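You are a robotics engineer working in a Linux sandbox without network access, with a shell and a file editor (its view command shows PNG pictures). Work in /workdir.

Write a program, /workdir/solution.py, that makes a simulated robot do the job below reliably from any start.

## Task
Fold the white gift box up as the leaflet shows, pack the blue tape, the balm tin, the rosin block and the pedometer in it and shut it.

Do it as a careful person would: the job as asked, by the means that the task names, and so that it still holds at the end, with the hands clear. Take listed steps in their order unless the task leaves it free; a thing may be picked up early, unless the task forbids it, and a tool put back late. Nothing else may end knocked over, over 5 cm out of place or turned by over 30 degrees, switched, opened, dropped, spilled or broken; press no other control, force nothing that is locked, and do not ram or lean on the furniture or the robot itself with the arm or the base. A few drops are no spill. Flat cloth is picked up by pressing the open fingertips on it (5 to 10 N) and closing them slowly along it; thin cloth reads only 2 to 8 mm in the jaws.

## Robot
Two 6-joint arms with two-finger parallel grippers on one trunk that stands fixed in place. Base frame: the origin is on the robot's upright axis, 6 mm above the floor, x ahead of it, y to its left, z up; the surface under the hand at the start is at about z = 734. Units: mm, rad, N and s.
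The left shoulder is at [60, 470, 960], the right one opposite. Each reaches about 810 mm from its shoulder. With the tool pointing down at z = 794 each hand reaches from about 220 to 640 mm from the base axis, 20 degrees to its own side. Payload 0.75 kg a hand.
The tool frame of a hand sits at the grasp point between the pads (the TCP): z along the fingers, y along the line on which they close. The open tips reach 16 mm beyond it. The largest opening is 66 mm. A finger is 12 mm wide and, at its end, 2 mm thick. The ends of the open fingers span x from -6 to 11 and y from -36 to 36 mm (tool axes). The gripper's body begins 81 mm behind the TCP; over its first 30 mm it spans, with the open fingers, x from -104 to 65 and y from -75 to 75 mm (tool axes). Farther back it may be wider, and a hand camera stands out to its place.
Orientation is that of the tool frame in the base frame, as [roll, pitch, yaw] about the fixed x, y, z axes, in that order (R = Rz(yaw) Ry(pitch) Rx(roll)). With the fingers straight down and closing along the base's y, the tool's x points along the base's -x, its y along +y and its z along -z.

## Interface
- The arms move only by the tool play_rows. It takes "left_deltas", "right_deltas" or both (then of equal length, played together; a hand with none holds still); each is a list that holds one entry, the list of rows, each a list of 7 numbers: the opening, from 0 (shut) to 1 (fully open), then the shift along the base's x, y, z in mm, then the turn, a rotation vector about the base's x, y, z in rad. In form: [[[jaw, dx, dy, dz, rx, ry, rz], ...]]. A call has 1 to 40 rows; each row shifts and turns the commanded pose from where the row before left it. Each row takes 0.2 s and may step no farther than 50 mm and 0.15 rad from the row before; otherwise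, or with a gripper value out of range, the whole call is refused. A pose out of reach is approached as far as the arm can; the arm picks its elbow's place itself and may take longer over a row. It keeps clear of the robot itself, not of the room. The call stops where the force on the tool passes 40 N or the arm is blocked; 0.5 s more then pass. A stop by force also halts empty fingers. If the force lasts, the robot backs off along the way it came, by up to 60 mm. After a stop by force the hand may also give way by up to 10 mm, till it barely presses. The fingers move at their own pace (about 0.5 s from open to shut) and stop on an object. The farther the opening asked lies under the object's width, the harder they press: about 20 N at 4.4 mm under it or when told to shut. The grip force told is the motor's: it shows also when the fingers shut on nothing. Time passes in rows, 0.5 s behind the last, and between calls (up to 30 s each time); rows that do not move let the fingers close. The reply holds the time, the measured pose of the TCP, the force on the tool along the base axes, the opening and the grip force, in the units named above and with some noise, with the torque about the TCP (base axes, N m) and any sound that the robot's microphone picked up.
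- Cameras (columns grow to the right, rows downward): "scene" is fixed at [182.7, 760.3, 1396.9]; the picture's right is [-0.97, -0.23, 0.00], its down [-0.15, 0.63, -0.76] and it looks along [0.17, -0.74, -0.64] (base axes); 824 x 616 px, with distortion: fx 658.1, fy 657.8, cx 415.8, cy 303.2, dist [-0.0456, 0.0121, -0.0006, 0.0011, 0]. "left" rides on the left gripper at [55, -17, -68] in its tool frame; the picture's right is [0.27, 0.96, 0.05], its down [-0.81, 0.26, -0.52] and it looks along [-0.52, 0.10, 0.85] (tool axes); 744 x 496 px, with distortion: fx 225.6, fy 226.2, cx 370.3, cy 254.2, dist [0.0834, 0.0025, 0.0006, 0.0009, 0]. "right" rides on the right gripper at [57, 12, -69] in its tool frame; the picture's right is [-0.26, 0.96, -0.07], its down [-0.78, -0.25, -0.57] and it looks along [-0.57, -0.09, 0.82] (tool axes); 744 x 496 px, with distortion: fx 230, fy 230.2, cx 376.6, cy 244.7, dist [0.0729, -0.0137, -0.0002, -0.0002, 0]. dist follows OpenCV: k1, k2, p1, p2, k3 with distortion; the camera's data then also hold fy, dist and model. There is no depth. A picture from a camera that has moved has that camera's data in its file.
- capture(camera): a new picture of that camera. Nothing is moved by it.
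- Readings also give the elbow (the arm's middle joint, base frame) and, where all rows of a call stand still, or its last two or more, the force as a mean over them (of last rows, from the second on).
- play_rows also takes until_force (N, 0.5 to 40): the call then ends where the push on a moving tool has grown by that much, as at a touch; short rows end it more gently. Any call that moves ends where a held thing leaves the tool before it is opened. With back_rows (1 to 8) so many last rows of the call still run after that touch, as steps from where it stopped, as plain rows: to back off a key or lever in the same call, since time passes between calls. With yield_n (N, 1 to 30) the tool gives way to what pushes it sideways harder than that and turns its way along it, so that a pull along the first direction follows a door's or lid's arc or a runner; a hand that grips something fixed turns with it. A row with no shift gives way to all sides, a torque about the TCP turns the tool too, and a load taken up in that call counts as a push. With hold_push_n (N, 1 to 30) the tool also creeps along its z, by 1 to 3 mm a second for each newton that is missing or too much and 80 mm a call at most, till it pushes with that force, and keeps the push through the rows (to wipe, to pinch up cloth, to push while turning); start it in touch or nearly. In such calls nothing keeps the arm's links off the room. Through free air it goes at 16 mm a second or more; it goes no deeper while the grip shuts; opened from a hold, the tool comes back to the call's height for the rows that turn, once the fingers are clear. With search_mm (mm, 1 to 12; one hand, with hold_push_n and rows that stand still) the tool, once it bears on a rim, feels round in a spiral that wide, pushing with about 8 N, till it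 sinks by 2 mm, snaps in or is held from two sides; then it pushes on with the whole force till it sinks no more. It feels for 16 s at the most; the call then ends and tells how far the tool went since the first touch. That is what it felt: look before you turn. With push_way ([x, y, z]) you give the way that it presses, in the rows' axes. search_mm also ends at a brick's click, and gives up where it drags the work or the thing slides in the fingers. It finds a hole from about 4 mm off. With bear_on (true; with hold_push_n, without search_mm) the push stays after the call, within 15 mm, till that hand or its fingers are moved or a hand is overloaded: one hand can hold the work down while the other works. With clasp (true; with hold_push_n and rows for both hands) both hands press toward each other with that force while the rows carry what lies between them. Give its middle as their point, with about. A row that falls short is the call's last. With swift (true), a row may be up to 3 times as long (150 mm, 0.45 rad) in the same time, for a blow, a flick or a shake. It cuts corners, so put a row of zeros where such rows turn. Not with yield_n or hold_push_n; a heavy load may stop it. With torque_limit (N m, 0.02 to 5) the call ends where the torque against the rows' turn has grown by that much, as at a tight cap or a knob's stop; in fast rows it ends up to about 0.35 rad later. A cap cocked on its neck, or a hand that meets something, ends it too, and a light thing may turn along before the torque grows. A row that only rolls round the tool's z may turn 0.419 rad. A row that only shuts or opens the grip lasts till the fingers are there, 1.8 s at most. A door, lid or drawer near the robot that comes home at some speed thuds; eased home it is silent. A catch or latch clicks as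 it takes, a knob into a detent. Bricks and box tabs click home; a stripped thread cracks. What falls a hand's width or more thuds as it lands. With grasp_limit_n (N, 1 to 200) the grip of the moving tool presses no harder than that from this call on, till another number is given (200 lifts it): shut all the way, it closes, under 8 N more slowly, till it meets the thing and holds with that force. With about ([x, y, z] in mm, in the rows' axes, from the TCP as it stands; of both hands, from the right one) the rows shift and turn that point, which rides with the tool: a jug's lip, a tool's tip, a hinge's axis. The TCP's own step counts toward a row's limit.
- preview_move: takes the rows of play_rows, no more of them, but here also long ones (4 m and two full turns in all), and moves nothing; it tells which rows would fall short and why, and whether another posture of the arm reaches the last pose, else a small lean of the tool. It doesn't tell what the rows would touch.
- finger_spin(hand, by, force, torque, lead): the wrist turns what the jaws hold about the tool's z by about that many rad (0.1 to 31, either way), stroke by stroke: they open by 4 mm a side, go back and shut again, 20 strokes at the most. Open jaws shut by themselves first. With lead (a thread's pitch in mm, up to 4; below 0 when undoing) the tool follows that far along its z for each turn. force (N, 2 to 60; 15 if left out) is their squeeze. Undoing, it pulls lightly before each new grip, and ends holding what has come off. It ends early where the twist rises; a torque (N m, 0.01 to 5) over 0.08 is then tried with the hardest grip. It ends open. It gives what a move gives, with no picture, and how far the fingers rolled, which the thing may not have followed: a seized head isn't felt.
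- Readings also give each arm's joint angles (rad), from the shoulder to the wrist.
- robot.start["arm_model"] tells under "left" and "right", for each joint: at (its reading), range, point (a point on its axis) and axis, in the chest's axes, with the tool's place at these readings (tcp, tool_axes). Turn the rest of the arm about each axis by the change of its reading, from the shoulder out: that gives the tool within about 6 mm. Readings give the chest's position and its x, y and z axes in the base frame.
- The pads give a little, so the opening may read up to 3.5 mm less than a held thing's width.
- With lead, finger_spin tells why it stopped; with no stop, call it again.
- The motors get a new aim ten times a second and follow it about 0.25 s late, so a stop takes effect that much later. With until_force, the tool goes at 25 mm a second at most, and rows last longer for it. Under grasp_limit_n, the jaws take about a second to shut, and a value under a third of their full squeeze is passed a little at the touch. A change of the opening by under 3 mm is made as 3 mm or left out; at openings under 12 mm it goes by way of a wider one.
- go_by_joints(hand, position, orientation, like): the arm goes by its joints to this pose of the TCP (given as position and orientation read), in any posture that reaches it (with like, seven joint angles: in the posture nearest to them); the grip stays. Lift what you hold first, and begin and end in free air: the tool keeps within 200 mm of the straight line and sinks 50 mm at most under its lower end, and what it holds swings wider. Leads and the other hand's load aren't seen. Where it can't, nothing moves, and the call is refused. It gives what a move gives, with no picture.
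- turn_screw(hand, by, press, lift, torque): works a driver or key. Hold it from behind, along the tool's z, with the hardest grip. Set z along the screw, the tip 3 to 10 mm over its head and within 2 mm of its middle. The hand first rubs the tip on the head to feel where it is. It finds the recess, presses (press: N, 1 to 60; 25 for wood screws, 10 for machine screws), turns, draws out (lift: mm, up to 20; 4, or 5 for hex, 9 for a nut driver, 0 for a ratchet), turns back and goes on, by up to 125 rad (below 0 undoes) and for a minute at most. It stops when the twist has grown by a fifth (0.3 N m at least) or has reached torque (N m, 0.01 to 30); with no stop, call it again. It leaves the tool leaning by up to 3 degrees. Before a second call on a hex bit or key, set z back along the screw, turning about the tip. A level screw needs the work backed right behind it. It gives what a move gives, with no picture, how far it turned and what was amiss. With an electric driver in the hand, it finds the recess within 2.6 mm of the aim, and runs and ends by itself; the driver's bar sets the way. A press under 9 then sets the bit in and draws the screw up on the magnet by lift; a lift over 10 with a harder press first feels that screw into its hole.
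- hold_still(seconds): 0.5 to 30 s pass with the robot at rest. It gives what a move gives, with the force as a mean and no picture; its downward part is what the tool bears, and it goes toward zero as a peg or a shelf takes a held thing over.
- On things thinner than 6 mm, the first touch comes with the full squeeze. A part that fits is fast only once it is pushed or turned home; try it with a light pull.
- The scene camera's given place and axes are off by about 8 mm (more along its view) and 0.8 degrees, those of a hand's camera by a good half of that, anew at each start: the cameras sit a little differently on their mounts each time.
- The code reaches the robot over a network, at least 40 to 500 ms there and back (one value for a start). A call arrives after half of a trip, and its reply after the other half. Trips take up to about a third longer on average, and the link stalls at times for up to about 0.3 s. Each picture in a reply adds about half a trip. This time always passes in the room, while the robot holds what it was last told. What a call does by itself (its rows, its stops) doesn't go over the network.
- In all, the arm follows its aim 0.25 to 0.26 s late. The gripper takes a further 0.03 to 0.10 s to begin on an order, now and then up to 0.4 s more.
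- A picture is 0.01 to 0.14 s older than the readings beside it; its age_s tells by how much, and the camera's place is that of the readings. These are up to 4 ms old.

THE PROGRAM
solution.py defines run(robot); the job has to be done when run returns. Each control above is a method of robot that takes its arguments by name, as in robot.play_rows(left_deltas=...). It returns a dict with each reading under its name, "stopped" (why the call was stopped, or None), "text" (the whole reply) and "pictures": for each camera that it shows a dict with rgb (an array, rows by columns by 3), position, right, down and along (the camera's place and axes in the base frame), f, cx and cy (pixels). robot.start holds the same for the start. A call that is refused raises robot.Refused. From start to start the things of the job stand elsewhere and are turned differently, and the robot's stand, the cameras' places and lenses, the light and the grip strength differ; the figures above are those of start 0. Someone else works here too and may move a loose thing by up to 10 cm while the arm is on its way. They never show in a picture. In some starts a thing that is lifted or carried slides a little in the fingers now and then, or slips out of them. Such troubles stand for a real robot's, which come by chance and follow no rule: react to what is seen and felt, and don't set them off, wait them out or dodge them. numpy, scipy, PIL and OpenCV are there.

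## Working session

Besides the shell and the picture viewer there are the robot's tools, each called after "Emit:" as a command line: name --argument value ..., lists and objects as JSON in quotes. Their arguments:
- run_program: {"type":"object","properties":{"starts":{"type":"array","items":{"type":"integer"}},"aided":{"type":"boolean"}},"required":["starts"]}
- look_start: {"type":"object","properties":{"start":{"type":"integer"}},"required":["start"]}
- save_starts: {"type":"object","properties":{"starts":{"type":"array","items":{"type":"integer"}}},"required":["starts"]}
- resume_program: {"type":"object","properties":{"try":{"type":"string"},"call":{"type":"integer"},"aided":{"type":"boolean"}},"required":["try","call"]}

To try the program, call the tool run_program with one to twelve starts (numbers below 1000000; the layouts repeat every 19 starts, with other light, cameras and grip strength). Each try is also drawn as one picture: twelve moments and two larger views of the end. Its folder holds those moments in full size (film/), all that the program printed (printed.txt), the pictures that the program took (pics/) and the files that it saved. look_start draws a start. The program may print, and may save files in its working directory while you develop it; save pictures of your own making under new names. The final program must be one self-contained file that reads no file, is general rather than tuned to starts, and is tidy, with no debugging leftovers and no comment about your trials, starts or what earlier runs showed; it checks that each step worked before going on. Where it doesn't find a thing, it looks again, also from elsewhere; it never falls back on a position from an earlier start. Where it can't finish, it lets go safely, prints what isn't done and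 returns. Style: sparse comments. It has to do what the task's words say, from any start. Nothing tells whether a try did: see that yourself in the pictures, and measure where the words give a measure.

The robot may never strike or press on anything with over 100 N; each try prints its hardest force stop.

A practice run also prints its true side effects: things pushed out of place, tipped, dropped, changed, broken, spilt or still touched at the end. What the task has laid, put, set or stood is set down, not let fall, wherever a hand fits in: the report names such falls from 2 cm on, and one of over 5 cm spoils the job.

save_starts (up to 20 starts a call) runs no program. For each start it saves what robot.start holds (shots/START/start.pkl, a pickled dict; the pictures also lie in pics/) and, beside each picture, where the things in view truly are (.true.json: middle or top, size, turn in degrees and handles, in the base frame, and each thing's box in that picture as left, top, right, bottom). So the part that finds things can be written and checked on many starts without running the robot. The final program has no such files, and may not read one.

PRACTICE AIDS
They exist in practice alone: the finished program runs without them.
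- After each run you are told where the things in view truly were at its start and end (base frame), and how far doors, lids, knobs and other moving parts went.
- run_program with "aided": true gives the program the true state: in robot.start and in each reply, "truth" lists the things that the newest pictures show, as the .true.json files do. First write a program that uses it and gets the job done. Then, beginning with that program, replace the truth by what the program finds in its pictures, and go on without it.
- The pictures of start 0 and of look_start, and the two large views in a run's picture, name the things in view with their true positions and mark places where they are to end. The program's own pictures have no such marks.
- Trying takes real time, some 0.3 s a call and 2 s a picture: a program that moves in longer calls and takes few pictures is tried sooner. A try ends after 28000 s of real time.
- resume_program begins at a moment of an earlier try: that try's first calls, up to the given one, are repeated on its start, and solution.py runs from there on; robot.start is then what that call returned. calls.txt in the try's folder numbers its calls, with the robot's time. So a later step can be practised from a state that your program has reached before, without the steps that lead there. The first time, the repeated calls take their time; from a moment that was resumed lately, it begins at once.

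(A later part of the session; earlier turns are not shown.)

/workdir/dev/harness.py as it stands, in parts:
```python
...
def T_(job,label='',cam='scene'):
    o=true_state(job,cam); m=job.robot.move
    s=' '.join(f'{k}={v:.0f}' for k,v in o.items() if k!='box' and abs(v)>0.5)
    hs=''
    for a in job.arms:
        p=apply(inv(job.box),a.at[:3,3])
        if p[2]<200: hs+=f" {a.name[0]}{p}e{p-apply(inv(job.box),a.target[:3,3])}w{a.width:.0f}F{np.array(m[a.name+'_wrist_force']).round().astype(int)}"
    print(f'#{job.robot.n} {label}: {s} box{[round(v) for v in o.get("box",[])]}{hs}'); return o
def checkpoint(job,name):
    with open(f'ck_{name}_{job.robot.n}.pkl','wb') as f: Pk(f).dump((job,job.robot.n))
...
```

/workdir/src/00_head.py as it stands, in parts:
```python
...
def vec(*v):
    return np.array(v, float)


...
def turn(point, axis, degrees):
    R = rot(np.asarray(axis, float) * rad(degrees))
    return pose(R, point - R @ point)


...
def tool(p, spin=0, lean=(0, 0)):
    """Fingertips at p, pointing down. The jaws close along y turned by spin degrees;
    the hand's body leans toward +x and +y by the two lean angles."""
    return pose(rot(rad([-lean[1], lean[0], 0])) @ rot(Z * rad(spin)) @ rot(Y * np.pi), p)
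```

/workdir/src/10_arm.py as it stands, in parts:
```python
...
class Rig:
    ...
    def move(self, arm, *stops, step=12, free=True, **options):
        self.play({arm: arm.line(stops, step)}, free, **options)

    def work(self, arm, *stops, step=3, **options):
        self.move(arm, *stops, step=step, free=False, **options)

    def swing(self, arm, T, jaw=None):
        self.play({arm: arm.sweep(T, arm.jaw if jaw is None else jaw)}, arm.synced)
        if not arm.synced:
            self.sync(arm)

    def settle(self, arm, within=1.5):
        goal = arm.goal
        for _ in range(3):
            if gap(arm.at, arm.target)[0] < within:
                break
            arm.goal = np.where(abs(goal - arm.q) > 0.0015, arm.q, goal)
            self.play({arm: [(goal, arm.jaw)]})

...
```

```bash
cd /workdir && cat dev/build.py dev/harness.py dev/exp.py dev/mock.py dev/ed.py dev/util.py tmp/mont.py; ls runs/010_start0 runs/010_start0/*/ | head -80
```

```text
import sys, glob, base64, zlib, os
a=sys.argv[1:]
src=''.join(open(f).read() for f in sorted(glob.glob('/workdir/src/*.py')))
if a[:1]!=['final']:
    o=dict(x.split('=') for x in a); st='None'
    if 'from' in o:
        run,stage=o['from'].split(':'); f=glob.glob(f'/workdir/runs/{run}/ck_{stage}_[0-9]*.pkl')[0]
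        st=repr(base64.b64encode(zlib.compress(open(f,'rb').read()))); print('resume',f'runs/{run}','call',f.split('_')[-1][:-4]); o['stage']=stage
    src+=f'\nSTATE={st}\nOPT={o!r}\n'+open('/workdir/dev/harness.py').read()
    if 'exp' in o: src+=open('/workdir/dev/exp.py').read()
compile(src,'solution.py','exec')
open('/workdir/solution.py','w').write(src)
import pickle, base64, zlib, io, traceback, time
np.set_printoptions(precision=1,suppress=True,linewidth=200)
SHORT={'left side':'Ls','right side':'Rs','left front ear':'Lf','right front ear':'Rf','left back ear':'Lb','right back ear':'Rb','front wall':'F','wall top':'T','inner wall':'I','back wall':'B','lid':'lid','left lid wing':'Lw','right lid wing':'Rw','lid flap':'flap'}
class Spy:
    def __init__(s,robot): s.r=robot; s.start=robot.start; s.Refused=robot.Refused; s.n=0; s.last=robot.start; s.move=robot.start; s.keys=set(robot.start)|{'taken'}; s.pics=[]
    def __getattr__(s,k):
        f=getattr(s.r,k)
        def g(**kw):
            s.n+=1; r=s.last=f(**kw)
            if 't' in r: s.move=r
            for key in r:
                if k!='preview_move' and key not in s.keys and 'allow a turn' not in key and not key.startswith(('left_','right_','chest')) and key!='t': print('   [',s.n,key,r[key],']')
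            if r['stopped']: print('   [',s.n,'STOP',r['stopped'],']')
            return r
        return g
class Pk(pickle.Pickler):
    def persistent_id(s,o):
        if isinstance(o,Spy): return 'spy'
        if isinstance(o,type) and o.__module__==Spy.__module__: return o.__name__
def true_state(job,cam='scene',reply=None):
    r=reply or job.robot.capture(camera=cam); o={}
    for t in r.get('truth',[]):
        n=t['name'][15:]
        if n in SHORT: o[SHORT[n]]=t['now']
        elif t['name']=='white gift box': o['box']=t['centre']+[t['yaw'],t['tilt']]
    return o
def T_(job,label='',cam='scene'):
    o=true_state(job,cam); m=job.robot.move
    s=' '.join(f'{k}={v:.0f}' for k,v in o.items() if k!='box' and abs(v)>0.5)
    hs=''
    for a in job.arms:
        p=apply(inv(job.box),a.at[:3,3])
        if p[2]<200: hs+=f" {a.name[0]}{p}e{p-apply(inv(job.box),a.target[:3,3])}w{a.width:.0f}F{np.array(m[a.name+'_wrist_force']).round().astype(int)}"
    print(f'#{job.robot.n} {label}: {s} box{[round(v) for v in o.get("box",[])]}{hs}'); return o
def checkpoint(job,name):
    with open(f'ck_{name}_{job.robot.n}.pkl','wb') as f: Pk(f).dump((job,job.robot.n))
def run(robot):
    spy=Spy(robot)
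    if STATE:
        class Up(pickle.Unpickler):
            def persistent_load(s,k): return spy if k=='spy' else globals()[k]
        job,spy.n=Up(io.BytesIO(zlib.decompress(base64.b64decode(STATE)))).load()
    else: job=Job(spy)
    steps=list(Job.STEPS)
    if STATE: steps=steps[steps.index(OPT['stage'])+1:] if OPT['stage'] in steps else []
    if 'to' in OPT: steps=steps[:steps.index(OPT['to'])+1] if OPT['to'] in steps else []
    try:
        for s in steps:
            getattr(job,s)(); checkpoint(job,s)
        if 'exp' in OPT: globals()[OPT['exp']](job)
    except Exception:
        print(traceback.format_exc()[-600:])
def e1(j):
    L,R=j.arms; B=j.box
    H=B@tool((-20,-50,4),90,(0,-25))
    j.swing(R,shift(0,0,60)@H,50); j.move(R,shift(0,0,6)@H); j.settle(R); j.work(R,shift(0,0,-2)@H); j.press(R,-Z*10); T_(j,'hold')
    checkpoint(j,'held'); e2(j)
def e2(j):
    L,R=j.arms; B=j.box
    def P(x,z,lean=0): return B@tool((x,55,z),-90,(lean,20))
    j.swing(L,P(138,60),0); j.move(L,P(138,8)); j.settle(L); j.work(L,P(138,-2)); T_(j,'down','left')
    j.work(L,P(129,-2),step=1.5); T_(j,'in','left')
    j.work(L,P(126,-2),step=1.5); T_(j,'in','left')
    for a in (10,20,40,60,90):
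        j.work(L,P(81.5+44*np.cos(rad(a)),44*np.sin(rad(a))-2),step=2); T_(j,a,'left')
    j.work(L,P(140,45)); T_(j,'off')
    j.move(L,P(100,150)); j.move(R,shift(0,0,100)@R.target)
    C=j.survey.scene; R0=np.column_stack([C[:3,0],-C[:3,2],C[:3,1]]); o=[]
    for r,w in ((0,0),(90,0),(90,66),(180,0)):
        T=pose(R0@rot(Z*rad(r)),apply(C,(-170,90,520)))
        if L.margin(L.joints(T))<0: T=pose(R0@rot(Z*rad(r-180)),T[:3,3])
        j.swing(L,T,w); j.look(); o.append(L.at)
    pickle.dump((C,o),open('hand.pkl','wb'))
"""dry run of solution.py on a purely kinematic robot"""
import runpy, pickle, numpy as np, os, sys, gc, io, contextlib
from scipy.spatial.transform import Rotation as Rot
os.makedirs('/workdir/tmp/mock',exist_ok=True); os.chdir('/workdir/tmp/mock')
G={'__name__':'sol'}; exec(compile(open('/workdir/solution.py').read(),'/workdir/solution.py','exec'),G)
class Robot:
    Refused=RuntimeError
    start=pickle.load(open(f'/workdir/shots/{sys.argv[1] if len(sys.argv)>1 else 0}/start.pkl','rb')); job=None
    def rep(s,**k):
        s.job=s.job or [o for o in gc.get_objects() if isinstance(o,G['Job'])][0]; r=dict(s.start)
        for a in s.job.arms:
            T=a.fk(a.goal)@G['shift'](0,0,-16); r[a.name+'_position']=T[:3,3].tolist(); r[a.name+'_orientation']=Rot.from_matrix(T[:3,:3]).as_euler('xyz').tolist(); r[a.name+'_width']=a.jaw
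        return r
    play_rows=go_by_joints=capture=hold_still=rep
G['MOCK']=True; G['checkpoint']=lambda *a:None
o=io.StringIO()
with contextlib.redirect_stdout(o): G['run'](Robot())
t=o.getvalue(); print('mock:',t[-900:] if 'File "' in t else 'ok')
def sub(f,*pairs):
    f='/workdir/'+f; s=open(f).read()
    for a,b in zip(pairs[::2],pairs[1::2]):
        assert s.count(a)==1,(f,a,s.count(a)); s=s.replace(a,b)
    open(f,'w').write(s)
import re
def setdef(f,code):
    """replace (or append) the def/method that code starts with"""
    f='/workdir/'+f; s=open(f).read(); code=code.strip('\n')
    ind=re.match(r' *',code).group()
    for part in re.split(r'\n+(?=%sdef )'%ind,code):
        name=re.match(r' *def (\w+)',part).group(1); sep='\n\n' if ind else '\n\n\n'
        m=re.search(r'^%sdef %s\(.*?(?=^ {0,%d}\S|\Z)'%(ind,name,len(ind)),s,re.S|re.M)
        s=s[:m.start()]+part+sep+s[m.end():] if m else s.rstrip('\n')+sep+part+'\n\n'
    open(f,'w').write(s)
def deldef(f,*names):
    f='/workdir/'+f; s=open(f).read()
    for name in names:
        ind=re.search(r'^( *)def %s\('%name,s,re.M).group(1)
        m=re.search(r'^%sdef %s\(.*?(?=^ {0,%d}\S|\Z)'%(ind,name,len(ind)),s,re.S|re.M); s=s[:m.start()]+s[m.end():]
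    open(f,'w').write(s)
import numpy as np, cv2, json, pickle, glob, os
from scipy.spatial.transform import Rotation as Rot
def loadpic(path):
    p=json.load(open(path[:-4]+'.json')); p={k:(np.array(v) if isinstance(v,list) else v) for k,v in p.items()}
    p['rgb']=cv2.imread(path)[...,::-1].copy(); return p
def K(p): return np.array([[p['f'],0,p['cx']],[0,p['fy'],p['cy']],[0,0,1.]])
def truth(s):
    T={}
    for c in ['scene','left','right']:
        for t in json.load(open(f'/workdir/shots/{s}/pics/000_{c}.true.json'))['things']: T[t['name']]=t
    return T
import cv2, numpy as np, sys
out=sys.argv[1]; cols=int(sys.argv[2]); sc=float(sys.argv[3]); fs=sys.argv[4:]
ims=[cv2.imread(f) for f in fs]
H=max(i.shape[0] for i in ims); W=max(i.shape[1] for i in ims)
o=[]
for f,i in zip(fs,ims):
    c=np.zeros((H,W,3),np.uint8); c[:i.shape[0],:i.shape[1]]=i
    c=cv2.resize(c,None,fx=sc,fy=sc,interpolation=cv2.INTER_AREA)
    cv2.putText(c,f.split('/')[-1][:-4],(3,15),0,0.5,(0,0,255),1); o.append(c)
while len(o)%cols: o.append(o[0]*0)
cv2.imwrite(out,np.vstack([np.hstack(o[i:i+cols]) for i in range(0,len(o),cols)]))
runs/010_start0:
calls.txt
ck_calibrate_both_57.pkl
ck_find_blank_0.pkl
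ck_held_62.pkl
film
film.png
hand.pkl
pics
printed.txt
solution.py

runs/010_start0/film/:
00_0s.png
01_19s.png
02_41s.png
03_57s.png
04_79s.png
05_109s.png
06_135s.png
07_159s.png
08_179s.png
09_201s.png
10_219s.png
11_227s.png

runs/010_start0/pics/:
000_left.json
000_left.png
000_right.json
000_right.png
000_scene.json
000_scene.png
004_left.json
004_left.png
007_left.json
007_left.png
010_left.json
010_left.png
012_left.json
012_left.png
015_left.json
015_left.png
018_left.json
018_left.png
020_left.json
020_left.png
023_left.json
023_left.png
026_left.json
026_left.png
042_right.json
042_right.png
045_right.json
045_right.png
047_right.json
047_right.png
050_right.json
050_right.png
052_right.json
052_right.png
056_right.json
056_right.png
059_right.json
059_right.png
061_right.json
061_right.png
064_right.json
064_right.png
082_scene.json
082_scene.png
090_left.json
090_left.png
092_left.json
092_left.png
095_left.json
095_left.png
097_left.json
097_left.png
099_left.json
```

View /workdir/start0/pics/000_scene.png

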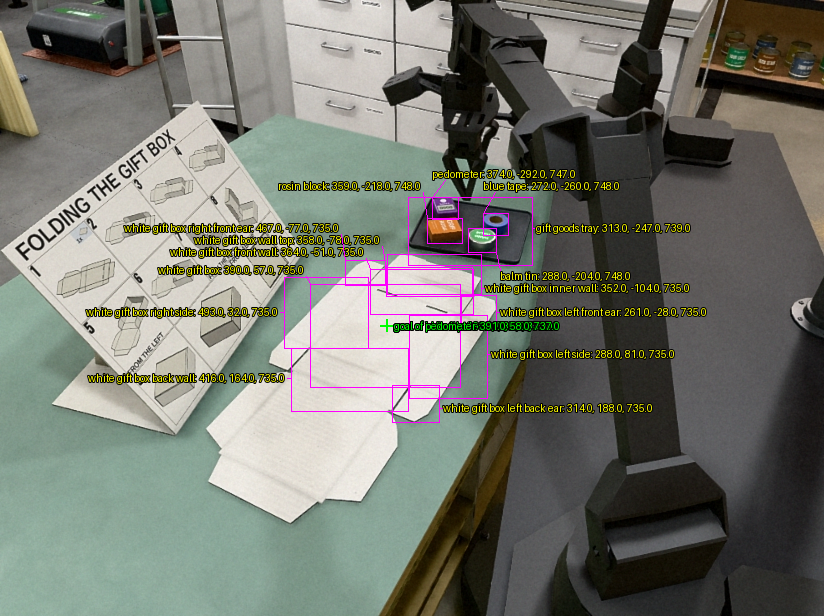

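```bash
cd /workdir && cat runs/010_start0/printed.txt; tail -50 runs/010_start0/calls.txt | cut -c1-150; ls runs/010_start0/pics | grep png | tail -20
```

```text
True [0. 0.] True [2.3 7.3] True [1.7 5.7] True [1.5 3.6] True [0.6 5.7] True [1.2 4.8] True [1.3 4.7] True [1.3 5.1] True [1.4 2.6] 
 [ 3.  20.3  7.6  2.4  5.   4.   0.  -3.2 -1.9 -6.4 -2.7  0.   0.9 -0.6  0.3 -2.2  0.5 -1.2]
[-5.1  2.5  2.8  2.9 -3.1  5.5] [ 0.  -0.  -0.   5.  -0.3 -6.3] 733.9571867985874 [array([387.6,  54.5,  -0.2])] 0.5057146132598918
True [0. 0.] True [1.8 6.4] True [2.  8.1] True [1.3 2.3] True [1.4 4.1] True [1.6 3.6] True [1.5 6.8] True [0.6 8.1] True [2.3 9.4] 
 [ 3.1 20.2  5.8  2.1  3.8  3.4  0.  -3.4 -1.6 -6.2 -3.   0.  -1.8 -1.2  2.2  2.5 -2.3 -2.3]
[-10.1   1.9   3.1   4.5  53.1 -19.6] [-0.   0.  -0.   4.3  6.5 -5.2] 733.5983717269912 [array([385.3,  52.5,  -0.2])] 0.5041324589333549
#62 hold:  box[393, 56, 735, -13, 0] r[-21.3 -48.3   4.7]e[ 5.9 13.1 17.6]w50F[ 5  7 12]
#69 down:  box[392, 56, 735, -13, 0] l[138.7  54.1   0.8]e[ 0.7 -0.9  2.8]w0F[-11   8   6] r[-21.6 -48.8   4.7]e[ 5.6 12.6 17.5]w50F[ 5  7 12]
#71 in:  box[392, 56, 735, -13, 0] l[132.   56.2   1. ]e[3.  1.2 3. ]w0F[ 29 -17  -6] r[-22.  -49.    4.6]e[ 5.2 12.3 17.5]w50F[ 4  6 14]
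#73 in:  box[391, 56, 735, -13, 0] l[129.9  57.3   1.3]e[3.9 2.3 3.3]w0F[ 28 -16  -6] r[-22.8 -49.2   4.9]e[ 4.4 12.2 17.8]w50F[ 5  7 15]
#75 10: Rs=3 box[389, 57, 735, -12, 0] l[127.1  59.4   4.1]e[ 2.3  4.4 -1.6]w0F[ 27 -15 -10] r[-23.6 -49.2   4.6]e[ 3.6 12.2 17.5]w50F[ 5  8 15]
#77 20: Rs=1 box[389, 57, 735, -12, 0] l[120.9  56.9   9.1]e[-2.   1.9 -4. ]w0F[ 24 -17  -9] r[-23.7 -49.2   4.6]e[ 3.5 12.1 17.5]w50F[ 7  9 15]
#79 40: Rs=1 box[389, 57, 735, -12, 0] l[113.4  56.9  23.3]e[-1.8  1.9 -3. ]w0F[ 23 -13  -7] r[-23.7 -49.2   4.6]e[ 3.5 12.1 17.5]w50F[ 6  9 15]
#81 60: Rs=1 box[389, 57, 735, -12, 0] l[101.2  56.3  33.1]e[-2.3  1.3 -3. ]w0F[ 23 -14  -5] r[-23.7 -49.2   4.6]e[ 3.5 12.1 17.5]w50F[ 6  9 14]
#83 90: Rs=1 box[389, 57, 735, -12, 0] l[79.5 56.9 39.7]e[-2.   1.9 -2.3]w0F[ 20 -13  -6] r[-23.7 -49.2   4.6]e[ 3.5 12.1 17.5]w50F[ 6  9 14]
#85 off: Rs=1 box[389, 57, 735, -12, 0] l[138.8  56.3  45.3]e[-1.2  1.3  0.3]w0F[-26  17   2] r[-23.7 -49.2   4.6]e[ 3.4 12.2 17.5]w50F[ 7  9 15]
46 121.6 s capture
47 126.3 s play_rows
48 126.6 s capture
49 132.5 s play_rows
50 134.8 s play_rows
51 136.3 s play_rows
52 137.8 s play_rows
53 139.3 s play_rows
54 140.8 s play_rows
55 142.3 s play_rows
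56 146.0 s play_rows
57 150.1 s play_rows
58 154.4 s play_rows
59 156.9 s play_rows
60 158.6 s play_rows
61 160.3 s play_rows
62 160.7 s capture
63 165.2 s play_rows
64 167.7 s play_rows
65 169.2 s play_rows
66 170.5 s play_rows
67 172.0 s play_rows
68 174.1 s play_rows
69 174.5 s capture
70 177.1 s play_rows
71 177.5 s capture
72 179.2 s play_rows
73 179.6 s capture
74 181.9 s play_rows
75 182.3 s capture
76 184.4 s play_rows
77 184.8 s capture
78 187.8 s play_rows
79 188.2 s capture
80 191.1 s play_rows
81 191.5 s capture
82 195.2 s play_rows
83 195.6 s capture
84 201.1 s play_rows
85 201.5 s capture
86 205.2 s play_rows
87 208.5 s play_rows
88 213.4 s play_rows
89 213.8 s capture
90 218.4 s play_rows
91 218.8 s capture
92 220.7 s play_rows
93 221.2 s capture
94 225.8 s play_rows
95 226.2 s capture
050_right.png
052_right.png
056_right.png
059_right.png
061_right.png
064_right.png
082_scene.png
090_left.png
092_left.png
095_left.png
097_left.png
099_left.png
101_left.png
104_left.png
106_left.png
108_scene.png
113_scene.png
115_scene.png
117_scene.png
119_scene.png
```

```bash
cd /workdir && python3 -c "
import json
d=json.load(open('shots/0/pics/000_scene.true.json'))
for t in d['things']: print(t)
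print({k:v for k,v in d.items() if k!='things'})
"; python3 -c "import mujoco" ; pip list 2>/dev/null | head -50; nproc; free -g
```

```text
{'name': 'white gift box', 'centre': [390.0, 57.0, 735.0], 'size': [163.0, 173.0, 3.0], 'yaw': -14.0, 'tilt': 0, 'foot_top_z': [734.0, 737.0], 'box': [310, 284, 460, 387]}
{'name': 'blue tape', 'centre': [272.0, -260.0, 748.0], 'size': [46.0, 44.0, 20.0], 'yaw': 16.0, 'tilt': 0, 'foot_top_z': [738.0, 758.0], 'box': [483, 213, 508, 235]}
{'name': 'white gift box inside', 'top': [391.0, 58.0, 737.0], 'size': [136.0, 136.0], 'yaw': -14.0}
{'name': 'balm tin', 'centre': [288.0, -204.0, 748.0], 'size': [49.0, 49.0, 20.0], 'yaw': -5.0, 'tilt': 0, 'foot_top_z': [738.0, 758.0], 'box': [468, 228, 496, 252]}
{'name': 'rosin block', 'centre': [359.0, -218.0, 748.0], 'size': [45.0, 55.0, 20.0], 'yaw': 115.0, 'tilt': 0, 'foot_top_z': [738.0, 758.0], 'box': [427, 218, 462, 243]}
{'name': 'pedometer', 'centre': [374.0, -292.0, 747.0], 'size': [40.0, 54.0, 18.0], 'yaw': 23.0, 'tilt': 0, 'foot_top_z': [738.0, 756.0], 'box': [432, 197, 458, 219]}
{'name': 'white gift box left front ear', 'centre': [261.0, -28.0, 735.0], 'handles': [[266.0, -52.0, 735.0]], 'moves': 'turns', 'axis': [-0.97, 0.23, 0.0], 'pivot': [268.0, 1.0, 735.0], 'now': -0.0, 'shut_open': [90.0, 0.0], 'box': [461, 295, 496, 324]}
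{'name': 'white gift box front wall', 'centre': [364.0, -51.0, 735.0], 'moves': 'turns', 'axis': [-0.97, 0.23, 0.0], 'pivot': [370.0, -28.0, 735.0], 'now': -0.0, 'shut_open': [90.0, 0.0], 'box': [370, 269, 473, 314]}
{'name': 'white gift box left side', 'centre': [288.0, 81.0, 735.0], 'moves': 'turns', 'axis': [0.23, 0.97, 0.0], 'pivot': [311.0, 76.0, 735.0], 'now': 0.0, 'shut_open': [90.0, 0.0], 'box': [409, 315, 487, 398]}
{'name': 'white gift box wall top', 'centre': [358.0, -78.0, 735.0], 'moves': 'turns', 'axis': [-0.97, 0.23, 0.0], 'pivot': [359.0, -74.0, 735.0], 'now': -0.0, 'shut_open': [90.0, 0.0], 'box': [386, 267, 472, 296]}
{'name': 'white gift box inner wall', 'centre': [352.0, -104.0, 735.0], 'handles': [[348.0, -119.0, 735.0]], 'moves': 'turns', 'axis': [-0.97, 0.23, 0.0], 'pivot': [357.0, -81.0, 735.0], 'now': 0.0, 'shut_open': [90.0, 0.0], 'box': [387, 254, 481, 294]}
{'name': 'gift goods tray', 'centre': [313.0, -247.0, 739.0], 'size': [170.0, 200.0, 10.0], 'yaw': -92.0, 'tilt': 0, 'foot_top_z': [734.0, 744.0], 'box': [408, 197, 532, 265]}
{'name': 'white gift box right front ear', 'centre': [467.0, -77.0, 735.0], 'handles': [[457.0, -99.0, 735.0]], 'moves': 'turns', 'axis': [-0.97, 0.23, 0.0], 'pivot': [474.0, -49.0, 735.0], 'now': -0.0, 'shut_open': [90.0, 0.0], 'box': [345, 260, 385, 285]}
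{'name': 'white gift box left back ear', 'centre': [314.0, 188.0, 735.0], 'handles': [[328.0, 206.0, 735.0]], 'moves': 'turns', 'axis': [0.97, -0.23, 0.0], 'pivot': [307.0, 162.0, 735.0], 'now': 0.0, 'shut_open': [90.0, 0.0], 'box': [392, 385, 439, 422]}
{'name': 'white gift box right side', 'centre': [493.0, 32.0, 735.0], 'moves': 'turns', 'axis': [-0.23, -0.97, 0.0], 'pivot': [470.0, 38.0, 735.0], 'now': 0.0, 'shut_open': [90.0, 0.0], 'box': [284, 277, 368, 348]}
{'name': 'white gift box back wall', 'centre': [416.0, 164.0, 735.0], 'moves': 'turns', 'axis': [0.97, -0.23, 0.0], 'pivot': [411.0, 141.0, 735.0], 'now': -0.0, 'shut_open': [90.0, 0.0], 'box': [291, 348, 408, 411]}
{'time_s': 0.0}
2
               total        used        free      shared  buff/cache   available
Mem:               3           0           3           0           0           3
Swap:              0           0           0
```

View /workdir/tmp/a.png

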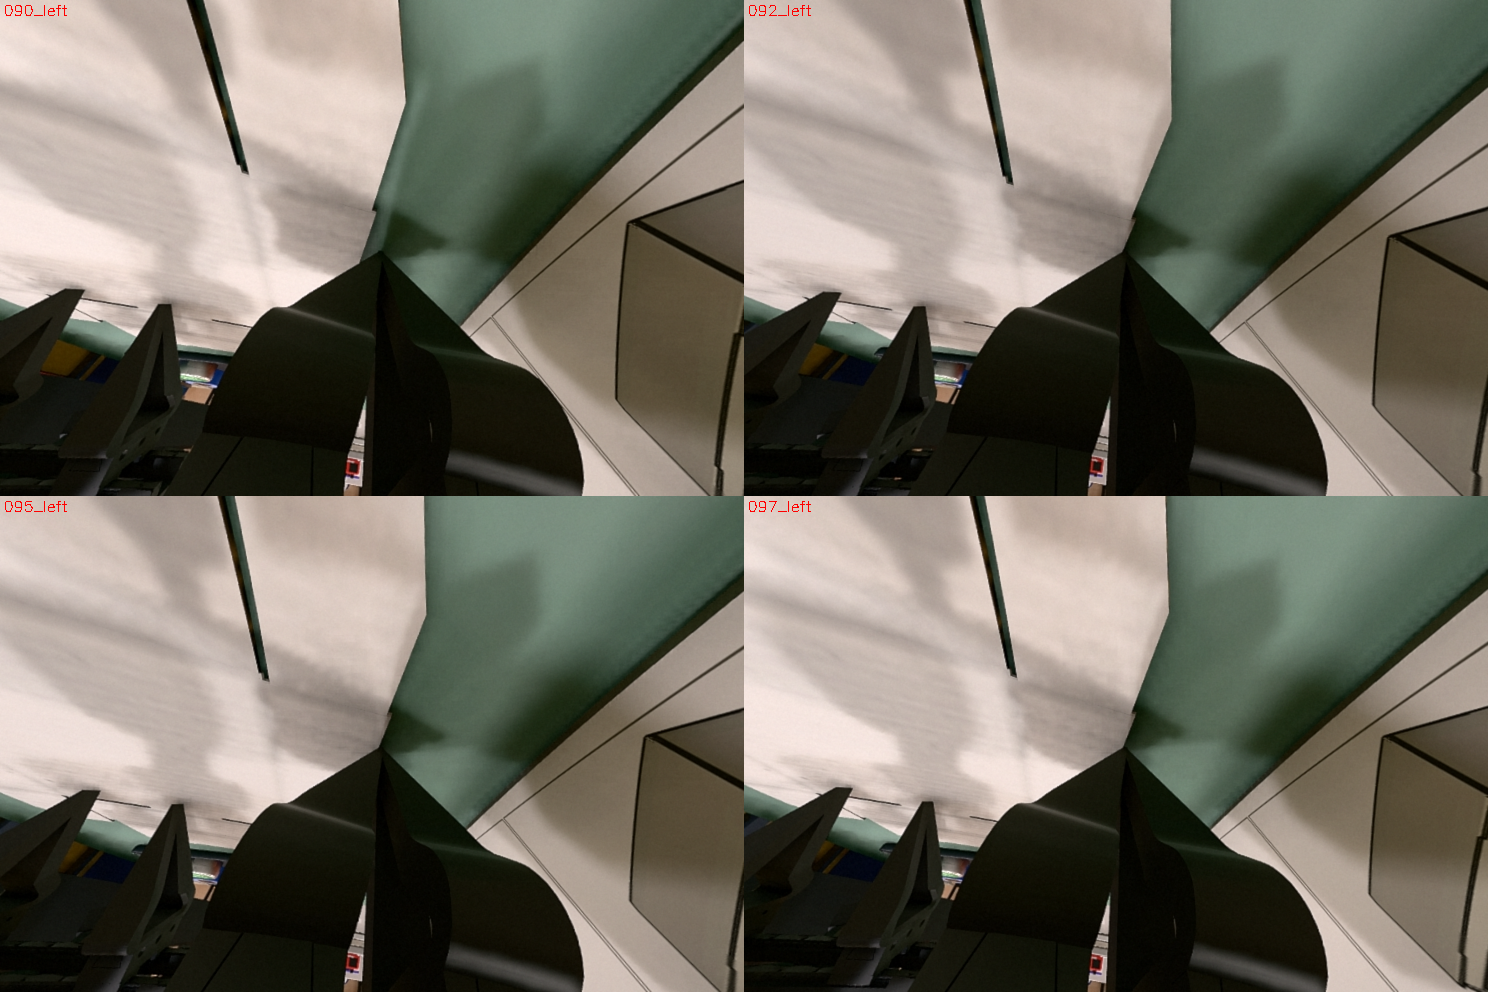

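```bash
cd /workdir && cat > dev/exp.py <<'EOF'
def e3(j):
    L,R=j.arms; B=j.box
    def P(x,z,a,w): # inner fingertip at x,z ; a = roll that lifts the outer finger
        return (B@turn(vec(x,0,z),-Y,a)@tool((x+w/2,20,z+2.5),-90,(0,20)),w)
    j.swing(L,*P(72,60,-3,66)); j.move(L,P(72,10,-3,66)); j.settle(L); j.work(L,P(72,-6,-3,66)); T_(j,'down','left')
    j.work(L,P(72,-8,-3,58),P(72,-8,-3,54),step=1); T_(j,'in','left')
    for a in (3,10,25):
        j.work(L,P(72,-8,a,54),step=2); T_(j,a,'left')
    j.work(L,P(72,-8,15,44),step=2); T_(j,'44','left')
    j.work(L,P(72,-8,5,30),step=2); T_(j,'30','left')
    j.work(L,P(72,-8,0,12),step=2); T_(j,'12','left')
    checkpoint(j,'up')
    j.work(L,P(72,-8,0,66),step=3); T_(j,'open','left')
    j.robot.hold_still(seconds=10); T_(j,'10s','left')
EOF
python3 dev/build.py exp=e3 from=010_start0:calibrate_both && python3 dev/mock.py
```

```text
resume runs/010_start0 call 57
mock: ok
```

Emit:
resume_program --try "runs/010_start0" --call 57 --aided true

```text
start 0: the program ran to its end; ended at 199 s after 25 calls; force stops 0; side effects: lifter box is still touched; picture: runs/011_start0/film.png
truly, at the start (base frame, mm): white gift box middle [390.0, 57.0, 735.0], turned -14.0 degrees; blue tape middle [272.0, -260.0, 748.0], turned 16.0 degrees; white gift box inside top [391.0, 58.0, 737.0], turned -14.0 degrees; balm tin middle [288.0, -204.0, 748.0], turned -5.0 degrees; rosin block middle [359.0, -218.0, 748.0], turned 115.0 degrees; pedometer middle [374.0, -292.0, 747.0], turned 23.0 degrees; white gift box left front ear middle [261.0, -28.0, 735.0], turned to -0.0 degrees (shut 90.0, open 0.0); white gift box front wall middle [364.0, -51.0, 735.0], turned to -0.0 degrees (shut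 90.0, open 0.0); white gift box left side middle [288.0, 81.0, 735.0], turned to 0.0 degrees (shut 90.0, open 0.0); white gift box wall top middle [358.0, -78.0, 735.0], turned to -0.0 degrees (shut 90.0, open 0.0); white gift box inner wall middle [352.0, -104.0, 735.0], turned to 0.0 degrees (shut 90.0, open 0.0); gift goods tray middle [313.0, -247.0, 739.0], turned -92.0 degrees; white gift box right front ear middle [467.0, -77.0, 735.0], turned to -0.0 degrees (shut 90.0, open 0.0); white gift box left back ear middle [314.0, 188.0, 735.0], turned to 0.0 degrees (shut 90.0, open 0.0); white gift box right side middle [493.0, 32.0, 735.0], turned to 0.0 degrees (shut 90.0, open 0.0); white gift box back wall middle [416.0, 164.0, 735.0], turned to -0.0 degrees (shut 90.0, open 0.0)
truly, at the end (base frame, mm): white gift box middle [390.0, 55.0, 735.0], turned -14.0 degrees; blue tape middle [272.0, -260.0, 748.0], turned 16.0 degrees; white gift box inside top [390.0, 56.0, 737.0], turned -14.0 degrees; balm tin middle [288.0, -204.0, 748.0], turned -5.0 degrees; rosin block middle [359.0, -218.0, 748.0], turned 115.0 degrees; pedometer middle [374.0, -292.0, 747.0], turned 23.0 degrees; white gift box right side middle [493.0, 29.0, 735.0], turned to 0.0 degrees (shut 90.0, open 0.0); white gift box right back ear middle [519.0, 136.0, 735.0], turned to 0.0 degrees (shut 90.0, open 0.0); white gift box back wall middle [417.0, 162.0, 735.0], turned to 0.0 degrees (shut 90.0, open 0.0); white gift box right front ear middle [465.0, -80.0, 735.0], turned to 0.0 degrees (shut 90.0, open 0.0); white gift box front wall middle [363.0, -53.0, 735.0], turned to 0.0 degrees (shut 90.0, open 0.0); white gift box wall top middle [357.0, -79.0, 735.0], turned to -0.0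 degrees (shut 90.0, open 0.0); white gift box right lid wing middle [536.0, 245.0, 735.0], turned to 0.0 degrees (shut 90.0, open 0.0); gift box leaflet middle [690.0, 104.0, 866.0], turned -92.0 degrees; white gift box left side middle [287.0, 80.0, 735.0], turned to 0.0 degrees (shut 90.0, open 0.0); white gift box inner wall middle [350.0, -106.0, 735.0], turned to -0.0 degrees (shut 90.0, open 0.0)
truly, parts that move: white gift box left front ear turns from 90 (shut) to 0 (open) degrees: -0 at the start, -0 to -0 on the way, 0 at the end; white gift box front wall turns from 90 (shut) to 0 (open) degrees: -0 at the start, -0 to -0 on the way, 0 at the end; white gift box left side turns from 90 (shut) to 0 (open) degrees: 0 at the start, 0 to 0 on the way, 0 at the end; white gift box wall top turns from 90 (shut) to 0 (open) degrees: -0 at the start, -0 to -0 on the way, -0 at the end; white gift box inner wall turns from 90 (shut) to 0 (open) degrees: 0 at the start, 0 to 0 on the way, -0 at the end; white gift box right front ear turns from 90 (shut) to 0 (open) degrees: -0 at the start, -0 to -0 on the way, 0 at the end; white gift box left back ear turns from 90 (shut) to 0 (open) degrees: 0 at the start, 0 to 0 on the way, 0 at the end; white gift box right side turns from 90 (shut) to 0 (open) degrees: 0 at the start, 0 to 1.4 on the way, 0 at the end
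#64 down:  box[392, 56, 735, -13, 0] l[106.6  18.3   2.7]e[ 1.5 -1.7  8. ]w65F[-19  15  11]
#66 in:  box[393, 55, 735, -14, 0] l[104.   17.5   3.1]e[ 4.9 -2.5 10. ]w55F[ 24 -18  -2]
#68 3: Rs=1 box[392, 56, 735, -13, 0] l[102.5  18.2   5.9]e[ 3.7 -1.8 10. ]w54F[ 20 -14  -1]
#70 10: Rs=1 box[392, 56, 735, -13, 0] l[101.8  18.    9.7]e[ 3.6 -2.  10.5]w54F[ 15 -12  -1]
#72 25: Rs=1 box[392, 56, 735, -13, 0] l[98.7 17.8 16.6]e[ 3.3 -2.2 10.9]w54F[11 -9 -1]
#74 44: Rs=1 box[392, 56, 735, -13, 0] l[97.4 18.3 10.8]e[ 4.8 -1.7 10.7]w45F[-10   8   9]
#76 30: Rs=1 box[393, 56, 735, -13, 0] l[91.6 18.6  5.6]e[ 4.8 -1.4  9.8]w29F[-13  12   9]
#78 12: Rs=1 box[392, 56, 735, -13, 0] l[82.1 18.7  4.2]e[ 4.1 -1.3  9.7]w12F[-13  11   8]
#80 open:  box[390, 55, 735, -14, 0] l[105.2  16.9   3.8]e[ 0.2 -3.1  9.3]w66F[-21  15  11]
#82 10s:  box[390, 55, 735, -14, 0] l[105.2  16.9   3.8]e[ 0.2 -3.1  9.3]w66F[-19  14  10]
```

```bash
cd /workdir && cat > tmp/crop.py <<'EOF'
import cv2, numpy as np, sys
out=sys.argv[1]; cols=int(sys.argv[2]); sc=float(sys.argv[3]); x0,y0,x1,y1=map(int,sys.argv[4].split(',')); fs=sys.argv[5:]
o=[]
for f in fs:
    c=cv2.resize(cv2.imread(f)[y0:y1,x0:x1],None,fx=sc,fy=sc,interpolation=cv2.INTER_CUBIC if sc>1 else cv2.INTER_AREA)
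    c=(255*(c/255.)**0.7).astype(np.uint8)
    cv2.putText(c,f.split('/')[-1][:-4],(3,15),0,0.5,(0,0,255),1); o.append(c)
while len(o)%cols: o.append(o[0]*0)
cv2.imwrite(out,np.vstack([np.hstack(o[i:i+cols]) for i in range(0,len(o),cols)]))
EOF
ls runs/011_start0/pics | grep png | tr '\n' ' '; python3 tmp/crop.py tmp/a.png 2 1.6 200,170,560,330 $(ls runs/011_start0/pics/*left.png | tail -10 | head -4)
```

```text
085_left.png 088_left.png 090_left.png 092_left.png 094_left.png 097_left.png 099_left.png 101_left.png 103_left.png 106_left.png 
```

View /workdir/tmp/a.png

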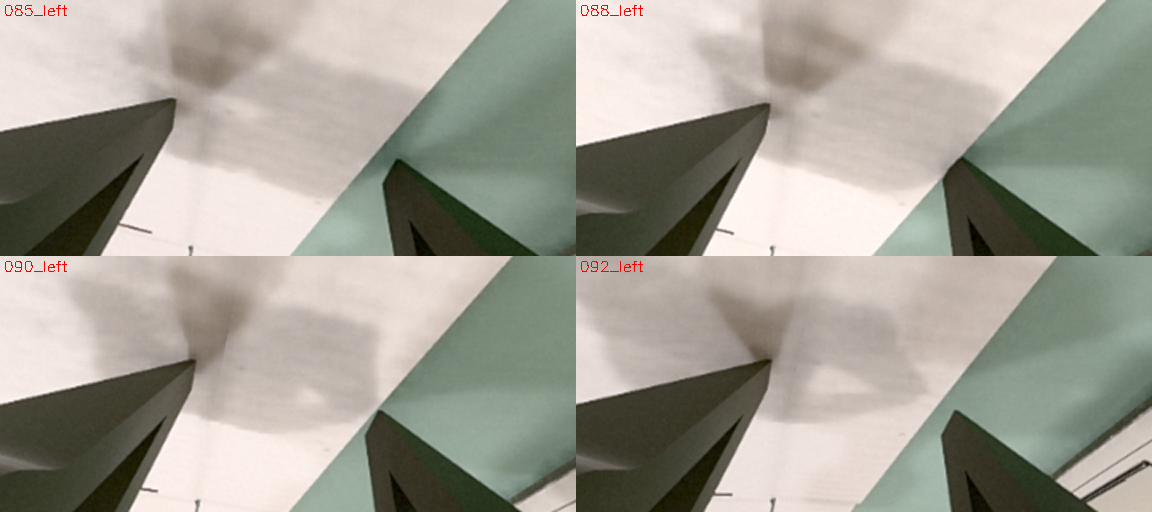

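```bash
cd /workdir && cat > dev/exp.py <<'EOF'
def e3(j):
    L,R=j.arms; B=j.box
    def P(x,z,a,w): # inner fingertip at x,z ; a = roll that lifts the outer finger
        return (B@turn(vec(x,0,z),-Y,a)@tool((x+w/2,20,z+2.5),-90,(0,20)),w)
    j.swing(L,*P(67,60,-2,66)); j.move(L,P(67,10,-2,66)); j.settle(L); j.work(L,P(67,-12,-2,66)); T_(j,'down','left')
    j.work(L,P(69,-12,-2,59),step=1); T_(j,'in','left')
    for a,w in ((2,56),(8,53),(20,50)):
        j.work(L,P(70,-12,a,w),step=2); T_(j,a,'left')
    j.work(L,P(70,-12,15,44),step=2); T_(j,'44','left')
    j.work(L,P(70,-12,5,30),step=2); T_(j,'30','left')
    j.work(L,P(70,-12,0,12),step=2); T_(j,'12','left')
    checkpoint(j,'up')
    j.work(L,P(70,-12,0,66),step=3); T_(j,'open','left')
    j.robot.hold_still(seconds=10); T_(j,'10s','left')
EOF
python3 dev/build.py exp=e3 from=010_start0:calibrate_both && python3 dev/mock.py
```

```text
resume runs/010_start0 call 57
mock: ok
```

Emit:
resume_program --try "runs/010_start0" --call 57 --aided true

```text
start 0: the program ran to its end; ended at 195 s after 24 calls; force stops 0; side effects: lifter box is still touched; picture: runs/012_start0/film.png
truly, at the start (base frame, mm): white gift box middle [390.0, 57.0, 735.0], turned -14.0 degrees; blue tape middle [272.0, -260.0, 748.0], turned 16.0 degrees; white gift box inside top [391.0, 58.0, 737.0], turned -14.0 degrees; balm tin middle [288.0, -204.0, 748.0], turned -5.0 degrees; rosin block middle [359.0, -218.0, 748.0], turned 115.0 degrees; pedometer middle [374.0, -292.0, 747.0], turned 23.0 degrees; white gift box left front ear middle [261.0, -28.0, 735.0], turned to -0.0 degrees (shut 90.0, open 0.0); white gift box front wall middle [364.0, -51.0, 735.0], turned to -0.0 degrees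 (shut 90.0, open 0.0); white gift box left side middle [288.0, 81.0, 735.0], turned to 0.0 degrees (shut 90.0, open 0.0); white gift box wall top middle [358.0, -78.0, 735.0], turned to -0.0 degrees (shut 90.0, open 0.0); white gift box inner wall middle [352.0, -104.0, 735.0], turned to 0.0 degrees (shut 90.0, open 0.0); gift goods tray middle [313.0, -247.0, 739.0], turned -92.0 degrees; white gift box right front ear middle [467.0, -77.0, 735.0], turned to -0.0 degrees (shut 90.0, open 0.0); white gift box left back ear middle [314.0, 188.0, 735.0], turned to 0.0 degrees (shut 90.0, open 0.0); white gift box right side middle [493.0, 32.0, 735.0], turned to 0.0 degrees (shut 90.0, open 0.0); white gift box back wall middle [416.0, 164.0, 735.0], turned to -0.0 degrees (shut 90.0, open 0.0)
truly, at the end (base frame, mm): white gift box middle [394.0, 52.0, 735.0], turned -14.0 degrees; blue tape middle [272.0, -260.0, 748.0], turned 16.0 degrees; white gift box inside top [394.0, 53.0, 737.0], turned -14.0 degrees; balm tin middle [288.0, -204.0, 748.0], turned -5.0 degrees; rosin block middle [359.0, -218.0, 748.0], turned 115.0 degrees; pedometer middle [374.0, -292.0, 747.0], turned 23.0 degrees; white gift box right side middle [496.0, 27.0, 735.0], turned to 0.6 degrees (shut 90.0, open 0.0); white gift box right back ear middle [522.0, 134.0, 735.0], turned to 0.0 degrees (shut 90.0, open 0.0); white gift box back wall middle [420.0, 159.0, 735.0], turned to 0.0 degrees (shut 90.0, open 0.0); white gift box right front ear middle [470.0, -83.0, 735.0], turned to 0.0 degrees (shut 90.0, open 0.0); white gift box front wall middle [367.0, -56.0, 735.0], turned to 0.0 degrees (shut 90.0, open 0.0); white gift box wall top middle [361.0, -83.0, 735.0], turned to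 -0.0 degrees (shut 90.0, open 0.0); white gift box right lid wing middle [538.0, 242.0, 735.0], turned to 0.0 degrees (shut 90.0, open 0.0); gift box leaflet middle [690.0, 104.0, 866.0], turned -92.0 degrees; white gift box left side middle [291.0, 76.0, 735.0], turned to 0.0 degrees (shut 90.0, open 0.0); white gift box lid middle [445.0, 262.0, 735.0], turned to -0.0 degrees (shut 90.0, open 0.0)
truly, parts that move: white gift box left front ear turns from 90 (shut) to 0 (open) degrees: -0 at the start, -0 to -0 on the way, -0 at the end; white gift box front wall turns from 90 (shut) to 0 (open) degrees: -0 at the start, -0 to -0 on the way, 0 at the end; white gift box left side turns from 90 (shut) to 0 (open) degrees: 0 at the start, 0 to 0 on the way, 0 at the end; white gift box wall top turns from 90 (shut) to 0 (open) degrees: -0 at the start, -0 to -0 on the way, -0 at the end; white gift box inner wall turns from 90 (shut) to 0 (open) degrees: 0 at the start, 0 to 0 on the way, -0 at the end; white gift box right front ear turns from 90 (shut) to 0 (open) degrees: -0 at the start, -0 to -0 on the way, 0 at the end; white gift box left back ear turns from 90 (shut) to 0 (open) degrees: 0 at the start, 0 to 0 on the way, 0 at the end; white gift box right side turns from 90 (shut) to 0 (open) degrees: 0 at the start, 0 to 0.7 on the way, 0.6 at the end
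#63 down:  box[394, 53, 735, -13, 0] l[103.7  16.9   3.1]e[ 3.6 -3.1 13.7]w66F[-14  14  15]
#65 in:  box[396, 51, 735, -13, 0] l[104.8  16.3   3.7]e[ 6.3 -3.7 14.2]w61F[ 22 -16   1]
#67 2: Rs=1 box[395, 52, 735, -13, 0] l[104.   16.9   5.9]e[ 6.1 -3.1 14.4]w56F[ 19 -15   1]
#69 8: Rs=1 box[396, 51, 735, -13, 0] l[101.6  16.8   8.5]e[ 5.7 -3.2 14.3]w52F[ 9 -7  3]
#71 20: Rs=1 box[396, 51, 735, -13, 0] l[98.4 16.5 13.5]e[ 5.8 -3.5 14.6]w49F[11 -8  2]
#73 44: Rs=1 box[396, 51, 735, -13, 0] l[97.9 16.5 10.7]e[ 7.3 -3.5 14.6]w45F[-11   9  12]
#75 30: Rs=1 box[397, 51, 735, -13, 0] l[92.4 16.6  5.9]e[ 7.7 -3.4 14.1]w29F[-12   8  12]
#77 12: Rs=1 box[396, 52, 735, -13, 0] l[83.1 17.1  4.1]e[ 7.1 -2.9 13.6]w12F[-11   8  10]
#79 open: Rs=1 box[393, 52, 735, -14, 0] l[105.5  16.6   4. ]e[ 2.5 -3.4 13.5]w66F[-21  16  15]
#81 10s: Rs=1 box[394, 52, 735, -14, 0] l[105.5  16.6   4. ]e[ 2.5 -3.4 13.5]w66F[-16  13  14]
```

```bash
cd /workdir && python3 tmp/crop.py tmp/a.png 2 2.4 260,200,500,320 $(ls runs/012_start0/pics/*left.png | tail -10 | head -4)
```

```text
(no output)
```

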